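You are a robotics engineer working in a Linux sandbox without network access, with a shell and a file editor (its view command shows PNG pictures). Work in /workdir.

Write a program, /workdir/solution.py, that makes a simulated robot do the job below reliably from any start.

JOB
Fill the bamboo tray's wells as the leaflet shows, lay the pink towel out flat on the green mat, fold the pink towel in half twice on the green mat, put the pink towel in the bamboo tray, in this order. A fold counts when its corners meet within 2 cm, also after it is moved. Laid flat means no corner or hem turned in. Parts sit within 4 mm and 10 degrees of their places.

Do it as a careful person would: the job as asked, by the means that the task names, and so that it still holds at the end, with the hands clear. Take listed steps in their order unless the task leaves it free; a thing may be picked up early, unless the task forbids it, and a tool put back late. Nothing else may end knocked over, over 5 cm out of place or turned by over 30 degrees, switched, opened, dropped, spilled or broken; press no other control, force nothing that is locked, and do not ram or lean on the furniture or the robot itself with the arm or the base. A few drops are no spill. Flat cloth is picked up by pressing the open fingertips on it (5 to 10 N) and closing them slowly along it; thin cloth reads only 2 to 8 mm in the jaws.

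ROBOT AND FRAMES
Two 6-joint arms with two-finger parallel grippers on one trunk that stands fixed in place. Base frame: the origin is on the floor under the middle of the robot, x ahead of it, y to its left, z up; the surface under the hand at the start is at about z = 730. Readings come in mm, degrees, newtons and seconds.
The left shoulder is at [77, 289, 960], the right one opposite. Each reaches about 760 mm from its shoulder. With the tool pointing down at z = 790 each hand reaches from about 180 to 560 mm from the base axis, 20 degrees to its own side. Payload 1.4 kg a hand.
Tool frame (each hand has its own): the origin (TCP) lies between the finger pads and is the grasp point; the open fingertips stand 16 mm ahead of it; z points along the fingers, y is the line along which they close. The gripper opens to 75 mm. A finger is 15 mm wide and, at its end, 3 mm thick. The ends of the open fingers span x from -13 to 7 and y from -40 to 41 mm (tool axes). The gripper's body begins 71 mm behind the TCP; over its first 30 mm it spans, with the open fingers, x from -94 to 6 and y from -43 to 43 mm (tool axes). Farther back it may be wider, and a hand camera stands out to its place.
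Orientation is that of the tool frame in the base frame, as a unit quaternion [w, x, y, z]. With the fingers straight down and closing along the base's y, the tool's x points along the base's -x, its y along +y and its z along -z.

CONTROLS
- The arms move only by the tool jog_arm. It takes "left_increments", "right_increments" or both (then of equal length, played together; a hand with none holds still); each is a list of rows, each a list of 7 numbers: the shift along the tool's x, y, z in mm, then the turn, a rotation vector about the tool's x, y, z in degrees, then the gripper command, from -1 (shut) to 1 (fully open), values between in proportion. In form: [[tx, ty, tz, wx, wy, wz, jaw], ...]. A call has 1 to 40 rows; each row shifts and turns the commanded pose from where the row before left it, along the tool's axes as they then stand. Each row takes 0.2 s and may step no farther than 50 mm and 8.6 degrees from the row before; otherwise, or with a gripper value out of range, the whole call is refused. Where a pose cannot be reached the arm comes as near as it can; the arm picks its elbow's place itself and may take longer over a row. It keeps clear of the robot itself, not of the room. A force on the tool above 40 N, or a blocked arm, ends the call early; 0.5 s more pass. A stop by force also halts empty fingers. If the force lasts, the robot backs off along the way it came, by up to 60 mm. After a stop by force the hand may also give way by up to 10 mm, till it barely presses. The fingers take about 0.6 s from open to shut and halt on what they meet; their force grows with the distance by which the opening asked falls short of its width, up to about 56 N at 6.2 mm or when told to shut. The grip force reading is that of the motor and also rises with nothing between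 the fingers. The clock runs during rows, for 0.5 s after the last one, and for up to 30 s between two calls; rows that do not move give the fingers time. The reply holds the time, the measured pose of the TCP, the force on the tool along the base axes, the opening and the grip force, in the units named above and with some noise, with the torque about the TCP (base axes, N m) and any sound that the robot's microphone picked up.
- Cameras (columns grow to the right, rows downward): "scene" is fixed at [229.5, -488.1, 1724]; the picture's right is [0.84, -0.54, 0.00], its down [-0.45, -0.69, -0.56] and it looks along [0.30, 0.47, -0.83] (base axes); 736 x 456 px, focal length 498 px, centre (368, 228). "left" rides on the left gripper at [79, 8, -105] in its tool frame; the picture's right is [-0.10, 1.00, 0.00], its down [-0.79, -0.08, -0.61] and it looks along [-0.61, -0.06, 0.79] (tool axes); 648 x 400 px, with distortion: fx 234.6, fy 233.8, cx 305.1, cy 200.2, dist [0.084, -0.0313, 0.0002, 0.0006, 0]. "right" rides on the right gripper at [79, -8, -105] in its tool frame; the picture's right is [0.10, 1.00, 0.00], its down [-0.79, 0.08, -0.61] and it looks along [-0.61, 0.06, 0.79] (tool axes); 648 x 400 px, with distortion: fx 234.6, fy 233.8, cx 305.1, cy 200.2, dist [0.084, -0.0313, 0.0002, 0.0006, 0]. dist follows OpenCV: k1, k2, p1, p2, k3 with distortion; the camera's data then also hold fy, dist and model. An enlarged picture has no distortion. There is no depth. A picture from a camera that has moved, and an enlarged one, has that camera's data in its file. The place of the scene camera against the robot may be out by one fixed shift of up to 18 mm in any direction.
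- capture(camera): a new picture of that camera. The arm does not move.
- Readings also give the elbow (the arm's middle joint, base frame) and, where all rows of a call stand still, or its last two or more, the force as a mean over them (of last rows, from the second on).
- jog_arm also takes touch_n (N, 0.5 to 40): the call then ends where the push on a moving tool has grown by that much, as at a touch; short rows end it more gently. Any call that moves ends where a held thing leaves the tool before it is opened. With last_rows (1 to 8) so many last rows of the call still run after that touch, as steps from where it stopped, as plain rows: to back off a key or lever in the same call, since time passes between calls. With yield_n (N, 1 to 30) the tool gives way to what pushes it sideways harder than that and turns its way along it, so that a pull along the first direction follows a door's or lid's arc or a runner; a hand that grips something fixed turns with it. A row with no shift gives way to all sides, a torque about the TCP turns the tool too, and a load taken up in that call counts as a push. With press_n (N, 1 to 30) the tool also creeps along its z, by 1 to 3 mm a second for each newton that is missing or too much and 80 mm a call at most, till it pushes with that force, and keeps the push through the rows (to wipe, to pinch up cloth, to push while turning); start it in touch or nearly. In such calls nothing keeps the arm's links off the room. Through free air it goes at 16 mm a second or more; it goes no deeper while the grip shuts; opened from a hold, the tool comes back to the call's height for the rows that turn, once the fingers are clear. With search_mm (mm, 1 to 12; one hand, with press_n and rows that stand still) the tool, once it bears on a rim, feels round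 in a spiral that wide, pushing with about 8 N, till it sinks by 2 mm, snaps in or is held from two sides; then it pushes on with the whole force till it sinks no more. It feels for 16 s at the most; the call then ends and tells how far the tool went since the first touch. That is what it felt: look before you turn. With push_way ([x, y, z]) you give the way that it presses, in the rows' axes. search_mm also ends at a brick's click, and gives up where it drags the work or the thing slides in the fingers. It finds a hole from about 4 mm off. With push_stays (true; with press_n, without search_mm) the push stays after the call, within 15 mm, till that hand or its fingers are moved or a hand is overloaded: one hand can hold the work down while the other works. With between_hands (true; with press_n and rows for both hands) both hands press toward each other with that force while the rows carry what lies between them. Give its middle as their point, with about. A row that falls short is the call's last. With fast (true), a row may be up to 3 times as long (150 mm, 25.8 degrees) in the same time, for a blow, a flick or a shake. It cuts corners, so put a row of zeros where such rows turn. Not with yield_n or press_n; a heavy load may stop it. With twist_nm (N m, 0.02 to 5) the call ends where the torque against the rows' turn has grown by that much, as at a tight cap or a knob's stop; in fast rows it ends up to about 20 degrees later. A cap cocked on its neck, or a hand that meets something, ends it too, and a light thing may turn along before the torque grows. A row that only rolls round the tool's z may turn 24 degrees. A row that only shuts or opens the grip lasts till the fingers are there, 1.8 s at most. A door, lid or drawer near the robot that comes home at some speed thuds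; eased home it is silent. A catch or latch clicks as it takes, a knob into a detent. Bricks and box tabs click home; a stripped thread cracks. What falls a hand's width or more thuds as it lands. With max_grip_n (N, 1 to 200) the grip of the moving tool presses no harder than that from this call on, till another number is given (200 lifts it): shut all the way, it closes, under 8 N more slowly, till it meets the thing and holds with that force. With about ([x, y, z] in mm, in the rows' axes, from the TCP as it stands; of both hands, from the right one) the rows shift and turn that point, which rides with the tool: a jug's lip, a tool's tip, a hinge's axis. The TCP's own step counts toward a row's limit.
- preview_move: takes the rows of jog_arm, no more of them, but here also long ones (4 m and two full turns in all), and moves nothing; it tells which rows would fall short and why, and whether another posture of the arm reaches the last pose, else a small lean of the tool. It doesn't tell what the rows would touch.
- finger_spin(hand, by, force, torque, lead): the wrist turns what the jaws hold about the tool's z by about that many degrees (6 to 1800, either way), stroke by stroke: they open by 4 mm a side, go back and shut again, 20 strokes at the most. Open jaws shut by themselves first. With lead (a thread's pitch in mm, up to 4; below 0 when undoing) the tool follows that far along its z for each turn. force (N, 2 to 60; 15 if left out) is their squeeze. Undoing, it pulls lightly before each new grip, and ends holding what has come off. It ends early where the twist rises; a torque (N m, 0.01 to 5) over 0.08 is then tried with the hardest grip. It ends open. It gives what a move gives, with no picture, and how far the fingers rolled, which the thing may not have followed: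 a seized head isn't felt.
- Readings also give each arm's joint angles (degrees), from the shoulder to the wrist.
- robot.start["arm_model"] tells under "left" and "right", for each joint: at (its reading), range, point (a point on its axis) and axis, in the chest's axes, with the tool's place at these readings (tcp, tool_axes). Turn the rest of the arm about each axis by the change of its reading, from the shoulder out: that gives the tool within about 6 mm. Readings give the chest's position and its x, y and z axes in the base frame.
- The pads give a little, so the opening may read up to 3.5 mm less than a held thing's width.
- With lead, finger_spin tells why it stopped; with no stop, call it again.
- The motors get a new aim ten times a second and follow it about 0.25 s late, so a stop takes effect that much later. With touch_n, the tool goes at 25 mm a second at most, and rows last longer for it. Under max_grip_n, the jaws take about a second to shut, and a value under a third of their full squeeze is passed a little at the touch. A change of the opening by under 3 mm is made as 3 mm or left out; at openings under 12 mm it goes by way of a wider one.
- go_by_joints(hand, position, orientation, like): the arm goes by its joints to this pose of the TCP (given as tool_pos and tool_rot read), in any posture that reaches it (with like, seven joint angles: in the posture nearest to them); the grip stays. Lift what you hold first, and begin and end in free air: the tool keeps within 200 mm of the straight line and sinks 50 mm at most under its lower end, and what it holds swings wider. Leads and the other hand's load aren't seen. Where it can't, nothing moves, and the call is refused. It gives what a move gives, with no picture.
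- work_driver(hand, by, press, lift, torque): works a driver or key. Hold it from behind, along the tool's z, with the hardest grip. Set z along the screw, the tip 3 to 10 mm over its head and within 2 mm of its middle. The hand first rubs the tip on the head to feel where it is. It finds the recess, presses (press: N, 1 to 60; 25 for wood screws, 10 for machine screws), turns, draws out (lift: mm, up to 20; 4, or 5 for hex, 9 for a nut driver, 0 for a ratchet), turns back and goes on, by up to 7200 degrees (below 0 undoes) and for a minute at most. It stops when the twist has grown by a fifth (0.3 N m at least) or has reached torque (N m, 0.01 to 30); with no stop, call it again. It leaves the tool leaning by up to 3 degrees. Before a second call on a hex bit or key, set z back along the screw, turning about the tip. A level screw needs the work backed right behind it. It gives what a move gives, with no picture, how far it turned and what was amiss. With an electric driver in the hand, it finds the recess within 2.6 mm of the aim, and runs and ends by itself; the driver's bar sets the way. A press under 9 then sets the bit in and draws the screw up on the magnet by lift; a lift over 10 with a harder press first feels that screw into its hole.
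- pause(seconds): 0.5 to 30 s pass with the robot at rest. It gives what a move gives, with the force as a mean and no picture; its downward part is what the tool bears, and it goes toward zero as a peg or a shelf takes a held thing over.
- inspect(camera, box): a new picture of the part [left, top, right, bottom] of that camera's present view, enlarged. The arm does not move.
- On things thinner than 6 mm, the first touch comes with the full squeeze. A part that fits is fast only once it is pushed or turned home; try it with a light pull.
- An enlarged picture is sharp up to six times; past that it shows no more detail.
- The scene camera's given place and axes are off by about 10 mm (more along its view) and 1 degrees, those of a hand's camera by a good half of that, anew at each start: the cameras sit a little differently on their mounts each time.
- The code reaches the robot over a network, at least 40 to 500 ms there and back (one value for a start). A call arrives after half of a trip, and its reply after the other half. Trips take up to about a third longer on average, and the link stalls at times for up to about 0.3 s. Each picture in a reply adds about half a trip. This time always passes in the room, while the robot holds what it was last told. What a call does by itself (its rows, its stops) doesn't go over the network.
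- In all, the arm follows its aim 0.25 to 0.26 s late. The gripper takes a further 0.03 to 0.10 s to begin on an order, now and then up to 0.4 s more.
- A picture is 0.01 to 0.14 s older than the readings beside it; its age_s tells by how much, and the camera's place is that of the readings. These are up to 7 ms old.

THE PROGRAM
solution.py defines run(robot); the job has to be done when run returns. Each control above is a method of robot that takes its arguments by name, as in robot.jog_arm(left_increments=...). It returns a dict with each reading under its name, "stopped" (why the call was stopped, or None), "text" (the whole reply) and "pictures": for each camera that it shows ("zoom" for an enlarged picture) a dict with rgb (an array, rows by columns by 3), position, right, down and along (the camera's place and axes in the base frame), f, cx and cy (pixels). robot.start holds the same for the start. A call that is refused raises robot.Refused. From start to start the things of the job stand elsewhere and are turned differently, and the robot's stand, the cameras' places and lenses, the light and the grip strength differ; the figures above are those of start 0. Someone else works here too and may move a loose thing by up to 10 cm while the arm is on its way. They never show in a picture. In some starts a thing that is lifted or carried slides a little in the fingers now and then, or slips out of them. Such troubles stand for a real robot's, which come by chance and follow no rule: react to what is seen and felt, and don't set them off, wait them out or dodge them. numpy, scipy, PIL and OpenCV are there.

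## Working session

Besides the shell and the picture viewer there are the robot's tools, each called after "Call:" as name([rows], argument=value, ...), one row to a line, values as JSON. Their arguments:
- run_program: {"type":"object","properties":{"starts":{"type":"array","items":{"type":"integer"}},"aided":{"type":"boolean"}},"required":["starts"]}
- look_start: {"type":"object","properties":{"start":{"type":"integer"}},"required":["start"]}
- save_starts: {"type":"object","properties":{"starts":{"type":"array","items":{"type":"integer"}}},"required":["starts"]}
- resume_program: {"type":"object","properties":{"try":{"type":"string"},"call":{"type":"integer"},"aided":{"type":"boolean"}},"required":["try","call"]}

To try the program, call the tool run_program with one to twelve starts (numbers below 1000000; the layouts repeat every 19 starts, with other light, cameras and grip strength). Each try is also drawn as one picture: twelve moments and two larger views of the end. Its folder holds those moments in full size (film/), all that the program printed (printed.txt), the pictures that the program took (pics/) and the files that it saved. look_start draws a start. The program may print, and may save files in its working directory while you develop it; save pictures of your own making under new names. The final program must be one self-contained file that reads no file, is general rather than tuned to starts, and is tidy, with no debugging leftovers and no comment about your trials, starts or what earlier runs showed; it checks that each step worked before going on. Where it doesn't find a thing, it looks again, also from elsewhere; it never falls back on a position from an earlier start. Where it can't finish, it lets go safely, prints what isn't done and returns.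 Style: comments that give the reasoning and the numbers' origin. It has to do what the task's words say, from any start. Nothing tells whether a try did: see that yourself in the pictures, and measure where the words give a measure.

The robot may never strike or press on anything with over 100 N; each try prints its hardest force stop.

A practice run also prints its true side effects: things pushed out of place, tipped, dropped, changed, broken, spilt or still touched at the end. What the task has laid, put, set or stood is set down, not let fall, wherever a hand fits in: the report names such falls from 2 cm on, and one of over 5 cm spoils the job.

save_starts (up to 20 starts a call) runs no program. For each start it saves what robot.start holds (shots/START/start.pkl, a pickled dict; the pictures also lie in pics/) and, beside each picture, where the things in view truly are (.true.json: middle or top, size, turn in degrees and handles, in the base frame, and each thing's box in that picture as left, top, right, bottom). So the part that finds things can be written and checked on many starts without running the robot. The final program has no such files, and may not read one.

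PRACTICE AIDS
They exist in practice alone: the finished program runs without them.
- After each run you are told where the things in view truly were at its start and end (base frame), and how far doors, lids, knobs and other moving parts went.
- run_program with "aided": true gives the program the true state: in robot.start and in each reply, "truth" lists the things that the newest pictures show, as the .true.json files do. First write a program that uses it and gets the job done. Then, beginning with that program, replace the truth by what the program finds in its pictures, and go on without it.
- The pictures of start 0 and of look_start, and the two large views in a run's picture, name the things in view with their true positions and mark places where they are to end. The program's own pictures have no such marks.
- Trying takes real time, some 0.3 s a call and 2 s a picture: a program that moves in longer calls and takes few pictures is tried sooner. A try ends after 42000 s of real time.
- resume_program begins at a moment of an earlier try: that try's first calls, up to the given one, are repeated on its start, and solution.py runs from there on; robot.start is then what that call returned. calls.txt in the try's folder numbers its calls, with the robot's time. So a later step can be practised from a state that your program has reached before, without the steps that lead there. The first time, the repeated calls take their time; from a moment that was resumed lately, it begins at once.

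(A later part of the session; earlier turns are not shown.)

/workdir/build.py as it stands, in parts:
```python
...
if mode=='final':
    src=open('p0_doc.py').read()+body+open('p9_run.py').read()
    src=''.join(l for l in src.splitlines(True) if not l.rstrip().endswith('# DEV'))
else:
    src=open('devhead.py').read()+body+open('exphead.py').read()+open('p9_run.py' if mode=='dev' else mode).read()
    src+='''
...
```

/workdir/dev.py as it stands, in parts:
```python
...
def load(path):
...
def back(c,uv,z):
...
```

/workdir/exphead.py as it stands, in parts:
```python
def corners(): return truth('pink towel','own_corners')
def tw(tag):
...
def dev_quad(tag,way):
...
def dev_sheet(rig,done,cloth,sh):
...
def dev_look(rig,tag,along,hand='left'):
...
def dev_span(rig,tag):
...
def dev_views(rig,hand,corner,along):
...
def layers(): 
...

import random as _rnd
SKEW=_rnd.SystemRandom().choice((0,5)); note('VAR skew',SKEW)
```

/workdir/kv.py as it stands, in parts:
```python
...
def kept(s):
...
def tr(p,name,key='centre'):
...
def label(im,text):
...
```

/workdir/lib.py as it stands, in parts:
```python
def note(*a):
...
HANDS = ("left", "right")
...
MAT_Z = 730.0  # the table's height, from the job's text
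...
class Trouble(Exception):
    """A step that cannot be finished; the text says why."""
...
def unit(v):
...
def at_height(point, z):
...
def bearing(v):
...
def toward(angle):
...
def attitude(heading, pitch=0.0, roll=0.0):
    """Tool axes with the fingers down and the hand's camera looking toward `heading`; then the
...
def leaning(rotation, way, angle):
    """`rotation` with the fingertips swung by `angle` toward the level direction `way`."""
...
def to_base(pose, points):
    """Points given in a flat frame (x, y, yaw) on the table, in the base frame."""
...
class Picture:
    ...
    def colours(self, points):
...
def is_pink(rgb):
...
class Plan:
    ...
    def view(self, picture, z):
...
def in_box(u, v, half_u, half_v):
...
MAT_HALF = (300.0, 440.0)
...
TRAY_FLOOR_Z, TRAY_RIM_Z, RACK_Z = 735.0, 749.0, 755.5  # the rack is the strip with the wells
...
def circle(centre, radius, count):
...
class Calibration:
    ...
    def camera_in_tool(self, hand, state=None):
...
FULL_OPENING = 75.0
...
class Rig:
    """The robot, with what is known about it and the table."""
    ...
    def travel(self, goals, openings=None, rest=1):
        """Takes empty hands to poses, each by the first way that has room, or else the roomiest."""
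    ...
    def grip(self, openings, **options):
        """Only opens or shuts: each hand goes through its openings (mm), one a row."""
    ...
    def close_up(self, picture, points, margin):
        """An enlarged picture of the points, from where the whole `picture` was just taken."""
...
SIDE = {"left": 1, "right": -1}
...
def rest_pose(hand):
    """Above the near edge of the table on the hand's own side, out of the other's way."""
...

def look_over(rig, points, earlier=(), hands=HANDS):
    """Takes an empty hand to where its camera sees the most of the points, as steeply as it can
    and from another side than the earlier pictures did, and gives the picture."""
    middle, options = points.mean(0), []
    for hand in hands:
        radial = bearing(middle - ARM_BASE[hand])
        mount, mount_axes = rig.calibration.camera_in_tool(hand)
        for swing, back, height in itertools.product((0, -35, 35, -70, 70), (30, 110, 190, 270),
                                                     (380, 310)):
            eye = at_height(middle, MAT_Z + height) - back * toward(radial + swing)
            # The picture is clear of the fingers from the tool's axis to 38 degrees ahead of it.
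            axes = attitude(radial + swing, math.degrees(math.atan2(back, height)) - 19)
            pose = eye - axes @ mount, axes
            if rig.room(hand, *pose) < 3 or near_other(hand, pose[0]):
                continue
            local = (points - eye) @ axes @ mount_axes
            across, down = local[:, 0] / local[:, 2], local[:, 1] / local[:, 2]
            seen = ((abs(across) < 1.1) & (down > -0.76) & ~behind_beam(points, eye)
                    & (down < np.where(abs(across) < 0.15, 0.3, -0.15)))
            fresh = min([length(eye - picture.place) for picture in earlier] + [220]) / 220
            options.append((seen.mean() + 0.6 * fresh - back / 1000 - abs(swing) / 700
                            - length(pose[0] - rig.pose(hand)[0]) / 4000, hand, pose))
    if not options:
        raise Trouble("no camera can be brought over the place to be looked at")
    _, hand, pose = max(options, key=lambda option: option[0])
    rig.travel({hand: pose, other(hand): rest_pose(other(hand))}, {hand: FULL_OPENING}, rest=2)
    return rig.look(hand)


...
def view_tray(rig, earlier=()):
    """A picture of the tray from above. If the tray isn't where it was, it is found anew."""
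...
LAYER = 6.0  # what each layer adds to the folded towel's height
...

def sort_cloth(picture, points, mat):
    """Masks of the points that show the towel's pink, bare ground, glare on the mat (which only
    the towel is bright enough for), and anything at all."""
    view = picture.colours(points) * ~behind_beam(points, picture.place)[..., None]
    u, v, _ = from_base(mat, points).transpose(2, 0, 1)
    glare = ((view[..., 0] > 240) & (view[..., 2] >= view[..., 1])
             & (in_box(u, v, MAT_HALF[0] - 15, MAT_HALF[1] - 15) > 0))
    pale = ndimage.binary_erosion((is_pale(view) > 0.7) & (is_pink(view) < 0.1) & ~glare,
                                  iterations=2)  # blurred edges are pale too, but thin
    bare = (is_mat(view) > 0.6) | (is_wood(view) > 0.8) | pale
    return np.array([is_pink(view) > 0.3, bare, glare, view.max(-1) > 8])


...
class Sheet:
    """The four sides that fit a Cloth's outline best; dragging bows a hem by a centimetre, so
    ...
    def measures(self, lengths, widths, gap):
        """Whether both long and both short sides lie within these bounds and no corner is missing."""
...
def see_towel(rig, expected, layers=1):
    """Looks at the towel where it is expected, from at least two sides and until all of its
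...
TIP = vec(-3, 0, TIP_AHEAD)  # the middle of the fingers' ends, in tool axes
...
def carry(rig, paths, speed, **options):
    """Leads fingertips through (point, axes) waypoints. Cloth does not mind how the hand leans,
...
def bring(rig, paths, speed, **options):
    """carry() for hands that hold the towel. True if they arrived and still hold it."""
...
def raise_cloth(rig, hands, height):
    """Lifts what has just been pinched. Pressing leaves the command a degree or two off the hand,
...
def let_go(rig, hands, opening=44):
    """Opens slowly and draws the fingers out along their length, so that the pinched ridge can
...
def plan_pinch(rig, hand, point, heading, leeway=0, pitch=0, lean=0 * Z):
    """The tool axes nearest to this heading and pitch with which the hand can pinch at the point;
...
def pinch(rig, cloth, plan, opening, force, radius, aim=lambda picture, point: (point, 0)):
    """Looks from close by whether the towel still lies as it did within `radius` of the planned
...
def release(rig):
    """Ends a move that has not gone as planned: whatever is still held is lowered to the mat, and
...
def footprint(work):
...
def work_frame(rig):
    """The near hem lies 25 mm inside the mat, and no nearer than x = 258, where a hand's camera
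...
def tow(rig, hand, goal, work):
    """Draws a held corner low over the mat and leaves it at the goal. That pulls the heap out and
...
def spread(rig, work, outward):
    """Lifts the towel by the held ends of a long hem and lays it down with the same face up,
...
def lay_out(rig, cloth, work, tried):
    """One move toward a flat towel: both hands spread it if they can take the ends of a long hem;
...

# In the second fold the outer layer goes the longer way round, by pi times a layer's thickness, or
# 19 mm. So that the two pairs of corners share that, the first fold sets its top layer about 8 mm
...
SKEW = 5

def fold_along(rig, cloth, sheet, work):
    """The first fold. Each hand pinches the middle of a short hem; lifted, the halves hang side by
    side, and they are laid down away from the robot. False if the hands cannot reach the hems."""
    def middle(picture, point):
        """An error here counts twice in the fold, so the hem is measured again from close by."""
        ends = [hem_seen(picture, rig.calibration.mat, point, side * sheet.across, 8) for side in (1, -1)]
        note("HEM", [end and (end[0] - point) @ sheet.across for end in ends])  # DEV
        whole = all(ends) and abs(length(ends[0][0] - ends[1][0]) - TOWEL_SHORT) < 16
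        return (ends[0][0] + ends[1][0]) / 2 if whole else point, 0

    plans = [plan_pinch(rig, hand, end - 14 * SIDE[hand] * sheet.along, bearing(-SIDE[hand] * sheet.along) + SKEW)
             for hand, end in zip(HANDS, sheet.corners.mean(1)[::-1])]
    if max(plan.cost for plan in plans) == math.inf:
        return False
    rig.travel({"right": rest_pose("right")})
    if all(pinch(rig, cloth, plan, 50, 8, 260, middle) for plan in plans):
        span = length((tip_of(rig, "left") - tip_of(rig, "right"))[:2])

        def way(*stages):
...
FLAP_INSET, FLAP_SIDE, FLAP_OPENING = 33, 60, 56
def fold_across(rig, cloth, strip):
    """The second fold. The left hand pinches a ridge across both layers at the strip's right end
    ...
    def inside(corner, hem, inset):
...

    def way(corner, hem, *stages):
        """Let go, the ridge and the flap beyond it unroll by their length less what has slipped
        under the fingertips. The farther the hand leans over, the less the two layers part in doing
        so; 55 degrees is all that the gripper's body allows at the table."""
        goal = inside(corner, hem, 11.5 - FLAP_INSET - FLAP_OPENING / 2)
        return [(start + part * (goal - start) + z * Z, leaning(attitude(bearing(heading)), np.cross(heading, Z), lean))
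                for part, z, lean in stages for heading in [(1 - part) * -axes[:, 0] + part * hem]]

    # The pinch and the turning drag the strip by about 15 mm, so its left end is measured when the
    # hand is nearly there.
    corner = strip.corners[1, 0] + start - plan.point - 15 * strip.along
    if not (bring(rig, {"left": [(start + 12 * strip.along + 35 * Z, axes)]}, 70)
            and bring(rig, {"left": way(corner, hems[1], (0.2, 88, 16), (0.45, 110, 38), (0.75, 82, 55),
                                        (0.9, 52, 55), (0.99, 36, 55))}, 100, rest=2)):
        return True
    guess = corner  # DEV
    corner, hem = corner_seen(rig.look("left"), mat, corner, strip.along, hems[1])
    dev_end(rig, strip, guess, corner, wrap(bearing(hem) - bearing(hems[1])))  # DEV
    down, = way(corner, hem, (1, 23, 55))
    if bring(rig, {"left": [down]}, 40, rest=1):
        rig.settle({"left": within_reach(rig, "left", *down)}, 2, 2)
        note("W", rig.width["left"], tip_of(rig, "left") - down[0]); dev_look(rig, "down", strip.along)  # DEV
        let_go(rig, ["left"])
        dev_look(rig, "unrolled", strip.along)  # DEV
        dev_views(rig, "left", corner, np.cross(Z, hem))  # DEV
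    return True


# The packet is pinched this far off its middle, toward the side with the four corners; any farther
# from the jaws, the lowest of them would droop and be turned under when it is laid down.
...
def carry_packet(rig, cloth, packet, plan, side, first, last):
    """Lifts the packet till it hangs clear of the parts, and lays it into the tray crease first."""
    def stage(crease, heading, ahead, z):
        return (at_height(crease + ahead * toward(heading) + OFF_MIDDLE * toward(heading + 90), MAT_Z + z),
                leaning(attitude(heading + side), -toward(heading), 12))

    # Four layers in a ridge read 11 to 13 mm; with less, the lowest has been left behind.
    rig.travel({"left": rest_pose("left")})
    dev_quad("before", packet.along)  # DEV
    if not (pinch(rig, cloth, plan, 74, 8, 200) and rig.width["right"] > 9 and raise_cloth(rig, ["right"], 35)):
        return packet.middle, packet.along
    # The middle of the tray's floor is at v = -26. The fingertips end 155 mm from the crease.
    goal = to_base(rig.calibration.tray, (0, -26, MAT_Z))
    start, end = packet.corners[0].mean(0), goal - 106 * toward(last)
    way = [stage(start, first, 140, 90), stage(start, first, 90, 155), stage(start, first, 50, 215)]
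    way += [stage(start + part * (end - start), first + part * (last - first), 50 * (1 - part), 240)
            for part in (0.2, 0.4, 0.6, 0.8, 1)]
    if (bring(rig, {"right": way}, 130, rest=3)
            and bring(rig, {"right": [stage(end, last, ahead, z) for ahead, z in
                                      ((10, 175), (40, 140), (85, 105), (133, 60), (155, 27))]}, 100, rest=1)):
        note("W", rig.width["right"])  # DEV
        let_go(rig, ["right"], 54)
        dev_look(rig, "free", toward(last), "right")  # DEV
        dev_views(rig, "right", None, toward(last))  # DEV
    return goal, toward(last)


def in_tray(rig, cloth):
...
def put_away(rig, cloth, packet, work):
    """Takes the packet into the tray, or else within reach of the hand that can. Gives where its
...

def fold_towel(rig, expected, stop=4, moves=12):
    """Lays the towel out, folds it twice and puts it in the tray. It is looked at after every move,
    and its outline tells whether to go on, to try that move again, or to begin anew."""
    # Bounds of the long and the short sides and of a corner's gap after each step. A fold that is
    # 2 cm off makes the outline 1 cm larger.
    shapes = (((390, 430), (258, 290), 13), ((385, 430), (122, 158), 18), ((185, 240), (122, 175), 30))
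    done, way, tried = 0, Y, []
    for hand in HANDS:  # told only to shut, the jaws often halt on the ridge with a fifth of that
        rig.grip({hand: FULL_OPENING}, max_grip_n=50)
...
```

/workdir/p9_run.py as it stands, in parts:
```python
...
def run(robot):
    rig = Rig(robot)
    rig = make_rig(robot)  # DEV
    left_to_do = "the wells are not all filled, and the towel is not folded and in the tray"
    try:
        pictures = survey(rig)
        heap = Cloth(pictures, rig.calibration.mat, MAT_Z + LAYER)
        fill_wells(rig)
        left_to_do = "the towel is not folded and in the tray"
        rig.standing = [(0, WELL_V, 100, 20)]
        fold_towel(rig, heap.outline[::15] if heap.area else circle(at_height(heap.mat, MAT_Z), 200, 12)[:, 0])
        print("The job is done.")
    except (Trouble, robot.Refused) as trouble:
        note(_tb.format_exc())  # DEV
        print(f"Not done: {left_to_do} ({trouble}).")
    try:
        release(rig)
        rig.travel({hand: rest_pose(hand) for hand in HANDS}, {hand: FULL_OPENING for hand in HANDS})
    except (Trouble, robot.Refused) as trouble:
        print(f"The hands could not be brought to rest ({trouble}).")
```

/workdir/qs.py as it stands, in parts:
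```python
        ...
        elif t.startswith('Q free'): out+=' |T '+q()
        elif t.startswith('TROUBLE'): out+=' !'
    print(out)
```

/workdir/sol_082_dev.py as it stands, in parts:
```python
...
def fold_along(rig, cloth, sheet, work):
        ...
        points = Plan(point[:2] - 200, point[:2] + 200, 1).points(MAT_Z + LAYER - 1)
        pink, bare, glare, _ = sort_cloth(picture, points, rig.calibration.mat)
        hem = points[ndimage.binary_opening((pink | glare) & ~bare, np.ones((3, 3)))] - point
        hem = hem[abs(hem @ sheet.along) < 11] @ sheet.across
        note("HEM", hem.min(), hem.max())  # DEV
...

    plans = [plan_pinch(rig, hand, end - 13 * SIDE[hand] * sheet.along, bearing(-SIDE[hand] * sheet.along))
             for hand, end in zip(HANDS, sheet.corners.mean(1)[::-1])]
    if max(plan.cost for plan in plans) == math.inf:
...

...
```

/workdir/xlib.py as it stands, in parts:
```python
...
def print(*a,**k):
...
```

```bash
cd /workdir && python - <<'E'
s=open('p3_move.py').read()
s=s.replace('''def look_over(rig, points, earlier=(), hands=HANDS):
    """Takes an empty hand to where its camera sees the most of the points, as steeply as it can
    and from another side than the earlier pictures did, and gives the picture."""
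    middle, options = points.mean(0), []
    for hand in hands:
''','''def look_over(rig, points, earlier=(), backs=(30, 110, 190, 270), heights=(380, 310)):
    """Takes an empty hand to where its camera sees the most of the points, as steeply as it can
    and from another side than the earlier pictures did, and gives the picture. The camera may stand
    at these distances back from the points' middle and at these heights over the mat."""
    middle, options = points.mean(0), []
    for hand in HANDS:
''')
s=s.replace('''itertools.product((0, -35, 35, -70, 70), (30, 110, 190, 270),
                                                     (380, 310)):''','''itertools.product((0, -35, 35, -70, 70), backs, heights):''')
open('p3_move.py','w').write(s)

s=open('p5_towel.py').read()
s+='''

def corners_apart(rig, packet, floor):
    """How far apart the four corners of the towel are that lies folded twice on this floor. From
    above, its top layer is a smooth face that no sharp edge crosses. That layer goes the longest way
    round the folds, so its corner is the innermost; the farthest one shows in the outline beyond it."""
    out, aside = np.mgrid[-50:22:0.25, -50:22:0.25]
    points = (at_height(packet.corners[1, 0], floor + 4 * LAYER)
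              + out[..., None] * packet.along - aside[..., None] * packet.across)
    frame = points[::287, ::287].reshape(4, 3)
    whole = look_over(rig, frame, backs=range(0, 250, 25), heights=(260,))
    picture = rig.close_up(whole, frame, 3)
    _KEPT[-1].update(tag="gap", packet=packet.corners, along=packet.along, floor=floor)  # DEV
    # Glare leaves green unsaturated the longest. A shadow's edge is as steep blurred as it is
    # unblurred, and so drops out of the difference.
    light = np.log(picture.colours(points)[..., 1] + 10)
    sharp = np.hypot(*(ndimage.gaussian_filter(light, np.roll((1.5, 6), k), np.roll((1, 0), k))
                       - ndimage.gaussian_filter(light, np.roll((4, 6), k), np.roll((1, 0), k))
                       for k in (0, 1)))
    top, low = (ndimage.binary_opening(shows_towel(cv2.GaussianBlur(picture.colours(level), (0, 0), 1.5)),
                                       iterations=3) for level in (points, points - 2 * LAYER * Z))
    if not top[:80, :80].any():
        return math.inf
    smooth = top & (sharp < 3.5 * np.median(sharp[top]))
    labels, _ = ndimage.label(ndimage.binary_erosion(smooth, iterations=2, border_value=1))
    face = labels == 1 + np.bincount(labels[:80, :80].ravel(), minlength=2)[1:].argmax()
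    corner = np.unravel_index(np.argmax(np.where(face, out + aside, -np.inf)), face.shape)
    out, aside = out - out[corner], aside - aside[corner]
    # The blur ends the face 2.5 mm short of either hem.
    return (np.hypot(out, aside) * (low & (out >= 0) & (aside >= 0))).max() - 3.5
'''
s=s.replace('''def sort_cloth(picture, points, mat):''','''def glares(rgb):
    return (rgb[..., 0] > 240) & (rgb[..., 2] >= rgb[..., 1])


def shows_towel(rgb):
    return (is_pink(rgb) > 0.3) | glares(rgb)


def sort_cloth(picture, points, mat):''')
s=s.replace('''    glare = ((view[..., 0] > 240) & (view[..., 2] >= view[..., 1])
             & (in_box(u, v, MAT_HALF[0] - 15, MAT_HALF[1] - 15) > 0))
''','''    glare = glares(view) & (in_box(u, v, MAT_HALF[0] - 15, MAT_HALF[1] - 15) > 0)
''')
open('p5_towel.py','w').write(s)

s=open('p6_cloth.py').read()
a=s.index('# In the second fold the outer layer goes the longer way round'); b=s.index('def fold_along')
s=s[:a]+s[b:]
s=s.replace('bearing(-SIDE[hand] * sheet.along) + SKEW)','bearing(-SIDE[hand] * sheet.along))')
old=s[s.index('    def way(corner, hem, *stages):'):s.index('    guess = corner  # DEV')]
new='''    def way(corner, hem, *stages):
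        """Let go, the ridge and the flap beyond it unroll by their length less what has slipped
        under the fingertips, and 5 mm away from the open side. The farther the hand leans over, the
        less the two layers part in doing so; 55 degrees is all that the gripper's body allows."""
        goal = inside(corner, hem, 13 - FLAP_INSET - FLAP_OPENING / 2) - 5 * hem
        return [(start + part * (goal - start) + z * Z, leaning(attitude(bearing(heading)), np.cross(heading, Z), lean))
                for part, z, lean in stages for heading in [(1 - part) * -axes[:, 0] + part * hem]]

    # The pinch and the turning drag the strip by about 15 mm, so its left end is measured when the
    # hand is nearly there.
    corner = strip.corners[1, 0] + start - plan.point - 15 * strip.along
    over = way(corner, hems[1], (0.2, 88, 16), (0.45, 110, 38), (0.75, 82, 55), (0.9, 52, 55), (0.99, 36, 55))
    # Two layers read 6 mm or more in the jaws, and one 4 mm; then the end is put back.
    if not (bring(rig, {"left": [(start + 12 * strip.along + 35 * Z, axes)]}, 70) and rig.width["left"] > 5):
        note("ONE LAYER", rig.width["left"])  # DEV
        carry(rig, {"left": [(start - 5 * strip.along + 15 * Z, axes)]}, 70)
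        return True
    if not bring(rig, {"left": over}, 100, rest=2):
        return True
'''
s=s.replace(old,new)
s=s.replace('''        dev_views(rig, "left", corner, np.cross(Z, hem))  # DEV
''','').replace('''        dev_views(rig, "right", None, toward(last))  # DEV
''','').replace('''; dev_look(rig, "down", strip.along)''','')

s=s.replace('''# The packet is pinched this far off its middle''','''def undo_across(rig, cloth, packet, work):
    """Undoes a poor second fold. The left hand takes the two upper layers by their hems, lifts them
    till the strip hangs, and lays it down leftward. False if it cannot reach."""
    if UNDO == "X":  # DEV
        return dev_undo_x(rig, cloth, packet, work)  # DEV
    # Both fingertips bear on the top layer even if it is 2 cm short; 48 mm gather two layers.
    plan = plan_pinch(rig, "left", packet.corners[1].mean(0) - 48 * packet.along, bearing(packet.across))
    if plan.cost == math.inf:
        return False
    rig.travel({"right": rest_pose("right")})
    if pinch(rig, cloth, plan, 48, 10, 200) and raise_cloth(rig, ["left"], 35):
        def way(*stages):
            return {"left": [(to_base(work, (80, v, MAT_Z + z)), attitude(work[2])) for v, z in stages]}

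        # The strip hangs 350 mm from the jaws; its hems graze the mat at first, and so trail.
        note("UNDO w", rig.width["left"]); tw("undo lifted")  # DEV
        if (bring(rig, way((100, 130), (20, 200), (-70, 290), (-170, 385)), 130, rest=3)
                and dev_span(rig, "undo hang")  # DEV
                and bring(rig, way((-170, 350), (-120, 295), (50, 130), (135, 50), (165, 17)), 130, rest=1)):
            let_go(rig, ["left"])
    return True


def undo_along(rig, cloth, strip, work):
    """Undoes a poor first fold: both hands spread the towel by the hem of its top layer. With so
    small a bite, so near the hem, the layer below stays behind. False if they cannot reach."""
    plans = [plan_pinch(rig, hand, corner - 26 * SIDE[hand] * strip.along + 12 * strip.across,
                        bearing(strip.across), 30, 15) for hand, corner in zip(HANDS, strip.corners[::-1, 0])]
    if max(plan.cost for plan in plans) == math.inf:
        return False
    note("OPEN", [plan.cost for plan in plans])  # DEV
    rig.travel({"right": rest_pose("right")})
    if all(any(pinch(rig, cloth, plan, opening, 8, 70) for opening in (34, 38)) for plan in plans):
        spread(rig, work, False)
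    return True


# The packet is pinched this far off its middle''')

a=s.index('def fold_towel(')
s=s[:a]+'''def fold_towel(rig, expected):
    """Lays the towel out, folds it twice and puts it in the tray; gives how far apart its corners
    are there. It is looked at after every move, and its outline tells whether to go on, to try that
    move again, or to undo the folds and begin anew."""
    # Bounds of the long and the short sides and of a corner's gap after each step. A fold that is
    # 2 cm off makes the outline 1 cm larger. The loose ones tell a poor fold from a heap.
    shapes = (((390, 430), (258, 290), 13), ((385, 430), (122, 158), 18), ((185, 240), (122, 175), 30))
    loose_strip, loose_packet = ((330, 440), (100, 195), 45), ((160, 270), (100, 200), 50)
    done, folds, way, tried = 0, 0, Y, []  # steps that have worked; folds made, well or poorly
    for hand in HANDS:  # told only to shut, the jaws often halt on the ridge with a fifth of that
        rig.grip({hand: FULL_OPENING}, max_grip_n=50)
    for moves_left in range(26, 0, -1):
        cloth = see_towel(rig, expected, 2**folds)
        sheet, work = Sheet(cloth, way), work_frame(rig)
        dev_sheet(rig, done, cloth, sheet)  # DEV
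        if done == 3:
            view_tray(rig)
            if in_tray(rig, cloth):
                return corners_apart(rig, sheet, TRAY_FLOOR_Z)
        # Moving it may part the corners by a little more. Starting anew takes up to ten moves.
        if (done < 3 and sheet.measures(*shapes[done])
                and (done < 2 or moves_left < 10 or corners_apart(rig, sheet, MAT_Z) < 18.5)):
            done += 1
        elif done and not sheet.measures(*shapes[done - 1]):
            done = 0
        expected, way = footprint(work), Y
        try:
            if done == 3:
                middle, way = put_away(rig, cloth, sheet, work)
                expected = circle(middle, 130, 12)[:, 0]
            elif done == 2 and fold_across(rig, cloth, sheet):
                folds, expected = 2, circle(sheet.middle + 100 * sheet.along, 130, 12)[:, 0]
            elif done == 1 and fold_along(rig, cloth, sheet, work):
                folds, expected = 1, expected[:28] + 25 * toward(work[2])
            elif folds and sheet.measures(*loose_packet) and undo_across(rig, cloth, sheet, work):
                done, folds, expected = 0, 1, expected[:28]
            elif folds and sheet.measures(*loose_strip) and undo_along(rig, cloth, sheet, work):
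                done, folds = 0, 1
            else:
                done = folds = 0
                lay_out(rig, cloth, work, tried)
        except Trouble as trouble:
            print(f"A move was broken off ({trouble}); the next look shows what has come of it.")
            note("TROUBLE", trouble)  # DEV
        release(rig)
    raise Trouble("the towel does not come to lie as it should")
'''
open('p6_cloth.py','w').write(s)

s=open('p9_run.py').read()
s=s.replace('''        fold_towel(rig, heap.outline[::15] if heap.area else circle(at_height(heap.mat, MAT_Z), 200, 12)[:, 0])
        print("The job is done.")
''','''        apart = fold_towel(rig, heap.outline[::15] if heap.area
                           else circle(at_height(heap.mat, MAT_Z), 200, 12)[:, 0])
        print("The job is done." if apart <= 20 else
              f"Not done: the towel is in the tray, but its corners are {apart:.0f} mm apart.")
''')
open('p9_run.py','w').write(s)

s=open('exphead.py').read()
s=s[:s.index('import random as _rnd')]+'''import random as _rnd
UNDO=_rnd.SystemRandom().choice('XYY'); FORCE=[1]; note('VAR',UNDO)
def dev_undo_x(rig,cloth,packet,work):
    inward=unit(packet.across-packet.along); c=packet.corners[1,0]
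    plan=plan_pinch(rig,'left',c+40*inward,bearing(inward),30,20); rig.travel({"right": rest_pose("right")})
    if pinch(rig,cloth,plan,52,10,200) and raise_cloth(rig,['left'],40):
        note("UNDO w", rig.width["left"]); tw("undo lifted")
        tow(rig,'left',to_base(work,(45,-190,MAT_Z)),work)
    return True
_apart=corners_apart
def corners_apart(rig,packet,floor):
    g=_apart(rig,packet,floor); note('GAP',g); dev_quad('gap',packet.along)
    if FORCE[0]: FORCE[0]-=1; note('FORCED'); return 99
    return g
'''
open('exphead.py','w').write(s)
s=open('qs.py').read()
s=s.replace("        elif t.startswith('TROUBLE')","""        elif t.startswith('GAP'): out+=' g'+t.split()[1]
        elif t.startswith('UNDO'): out+=' ||undo'+t.split()[2]
        elif t.startswith('OPEN'): out+=' O'
        elif t.startswith('ONE'): out+=' ONE'
        elif t.startswith('SHEET 0'): out+=' '+t.split()[3]
        elif t.startswith('TROUBLE')""")
open('qs.py','w').write(s)
E
sed -i 's/^    if tag!=.pressed.: keep(tag,rig.snap(hand),tip=tip_of(rig,hand),width=rig.width\[hand\])/    if tag=="shut": keep(tag,rig.snap(hand),tip=tip_of(rig,hand),width=rig.width[hand])/' exphead.py; python build.py dev && python -m pyflakes solution.py 2>/dev/null | head; grep -n 'hands=' solution.py | head; python - <<'E'
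import sys; sys.path.insert(0,'/workdir')
import os; os.chdir('/workdir')
import pickle,numpy as np,lib
from lib import *
import kv
# offline: is a top view of the corner reachable on the mat and in the tray?
for run in ('095_start19','095_start20','095_start23','095_start27','095_start31','095_start32','095_start33','095_start36'):
    S=pickle.load(open(f'runs/{run}/states.pkl','rb')); st=S[max(S)]
    rig=Rig.__new__(Rig); rig.calibration=Calibration.__new__(Calibration); rig.calibration.__dict__.update(st.pop('cal')); rig.__dict__.update(st)
    res=[]
    rig.travel=lambda g,*a,**k: res.append(g); rig.look=lambda h:h
    for p in kv.kept(run):
        if p.tag=='zT':
            mat=p.state[Calibration.MAT]; C=to_base(mat,kv.tr(p,'pink towel','own_corners')-at_height(kv.tr(p,'green mat','top'),0)); c=at_height(C.mean(0),754)
            h=look_over(rig,circle(c,50,4)[:,0],backs=range(0,250,25),heights=(260,)); P,A=res[-1][h]; m,_=rig.calibration.camera_in_tool(h)
            print(run,h,c.round(),(P+A@m-c).round(),(P+A@TIP)[2].round(),end=' | ')
    print()
E
```

```text
095_start19 left [325. 355. 754.] [  0.   0. 236.] 866.0 | 095_start19 right [ 526. -194.  754.] [-122.  -28.  236.] 889.0 | 
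095_start20 left [297. 376. 754.] [  0.   0. 236.] 860.0 | 095_start20 right [413. -97. 754.] [-65. -37. 236.] 865.0 | 
095_start23 left [292. 354. 754.] [  0.   0. 236.] 837.0 | 095_start23 right [ 493. -318.  754.] [-100.    4.  236.] 871.0 | 
095_start27 left [315. 496. 754.] [-20. -15. 236.] 861.0 | 095_start27 right [ 526. -200.  754.] [-98. -21. 236.] 875.0 | 
095_start31 left [295. 338. 754.] [  0.   0. 236.] 836.0 | 095_start31 right [ 482. -280.  754.] [-75.  -4. 236.] 863.0 | 
095_start32 left [304. 352. 754.] [  0.   0. 236.] 862.0 | 095_start32 right [ 424. -211.  754.] [-49. -12. 236.] 866.0 | 
095_start33 left [303. 360. 754.] [  0.   0. 236.] 843.0 | 095_start33 right [ 482. -112.  754.] [-91. -41. 236.] 872.0 | 
095_start36 left [321. 350. 754.] [  0.   0. 236.] 843.0 | 095_start36 right [ 533. -232.  754.] [-124.  -18.  236.] 892.0 | 
```

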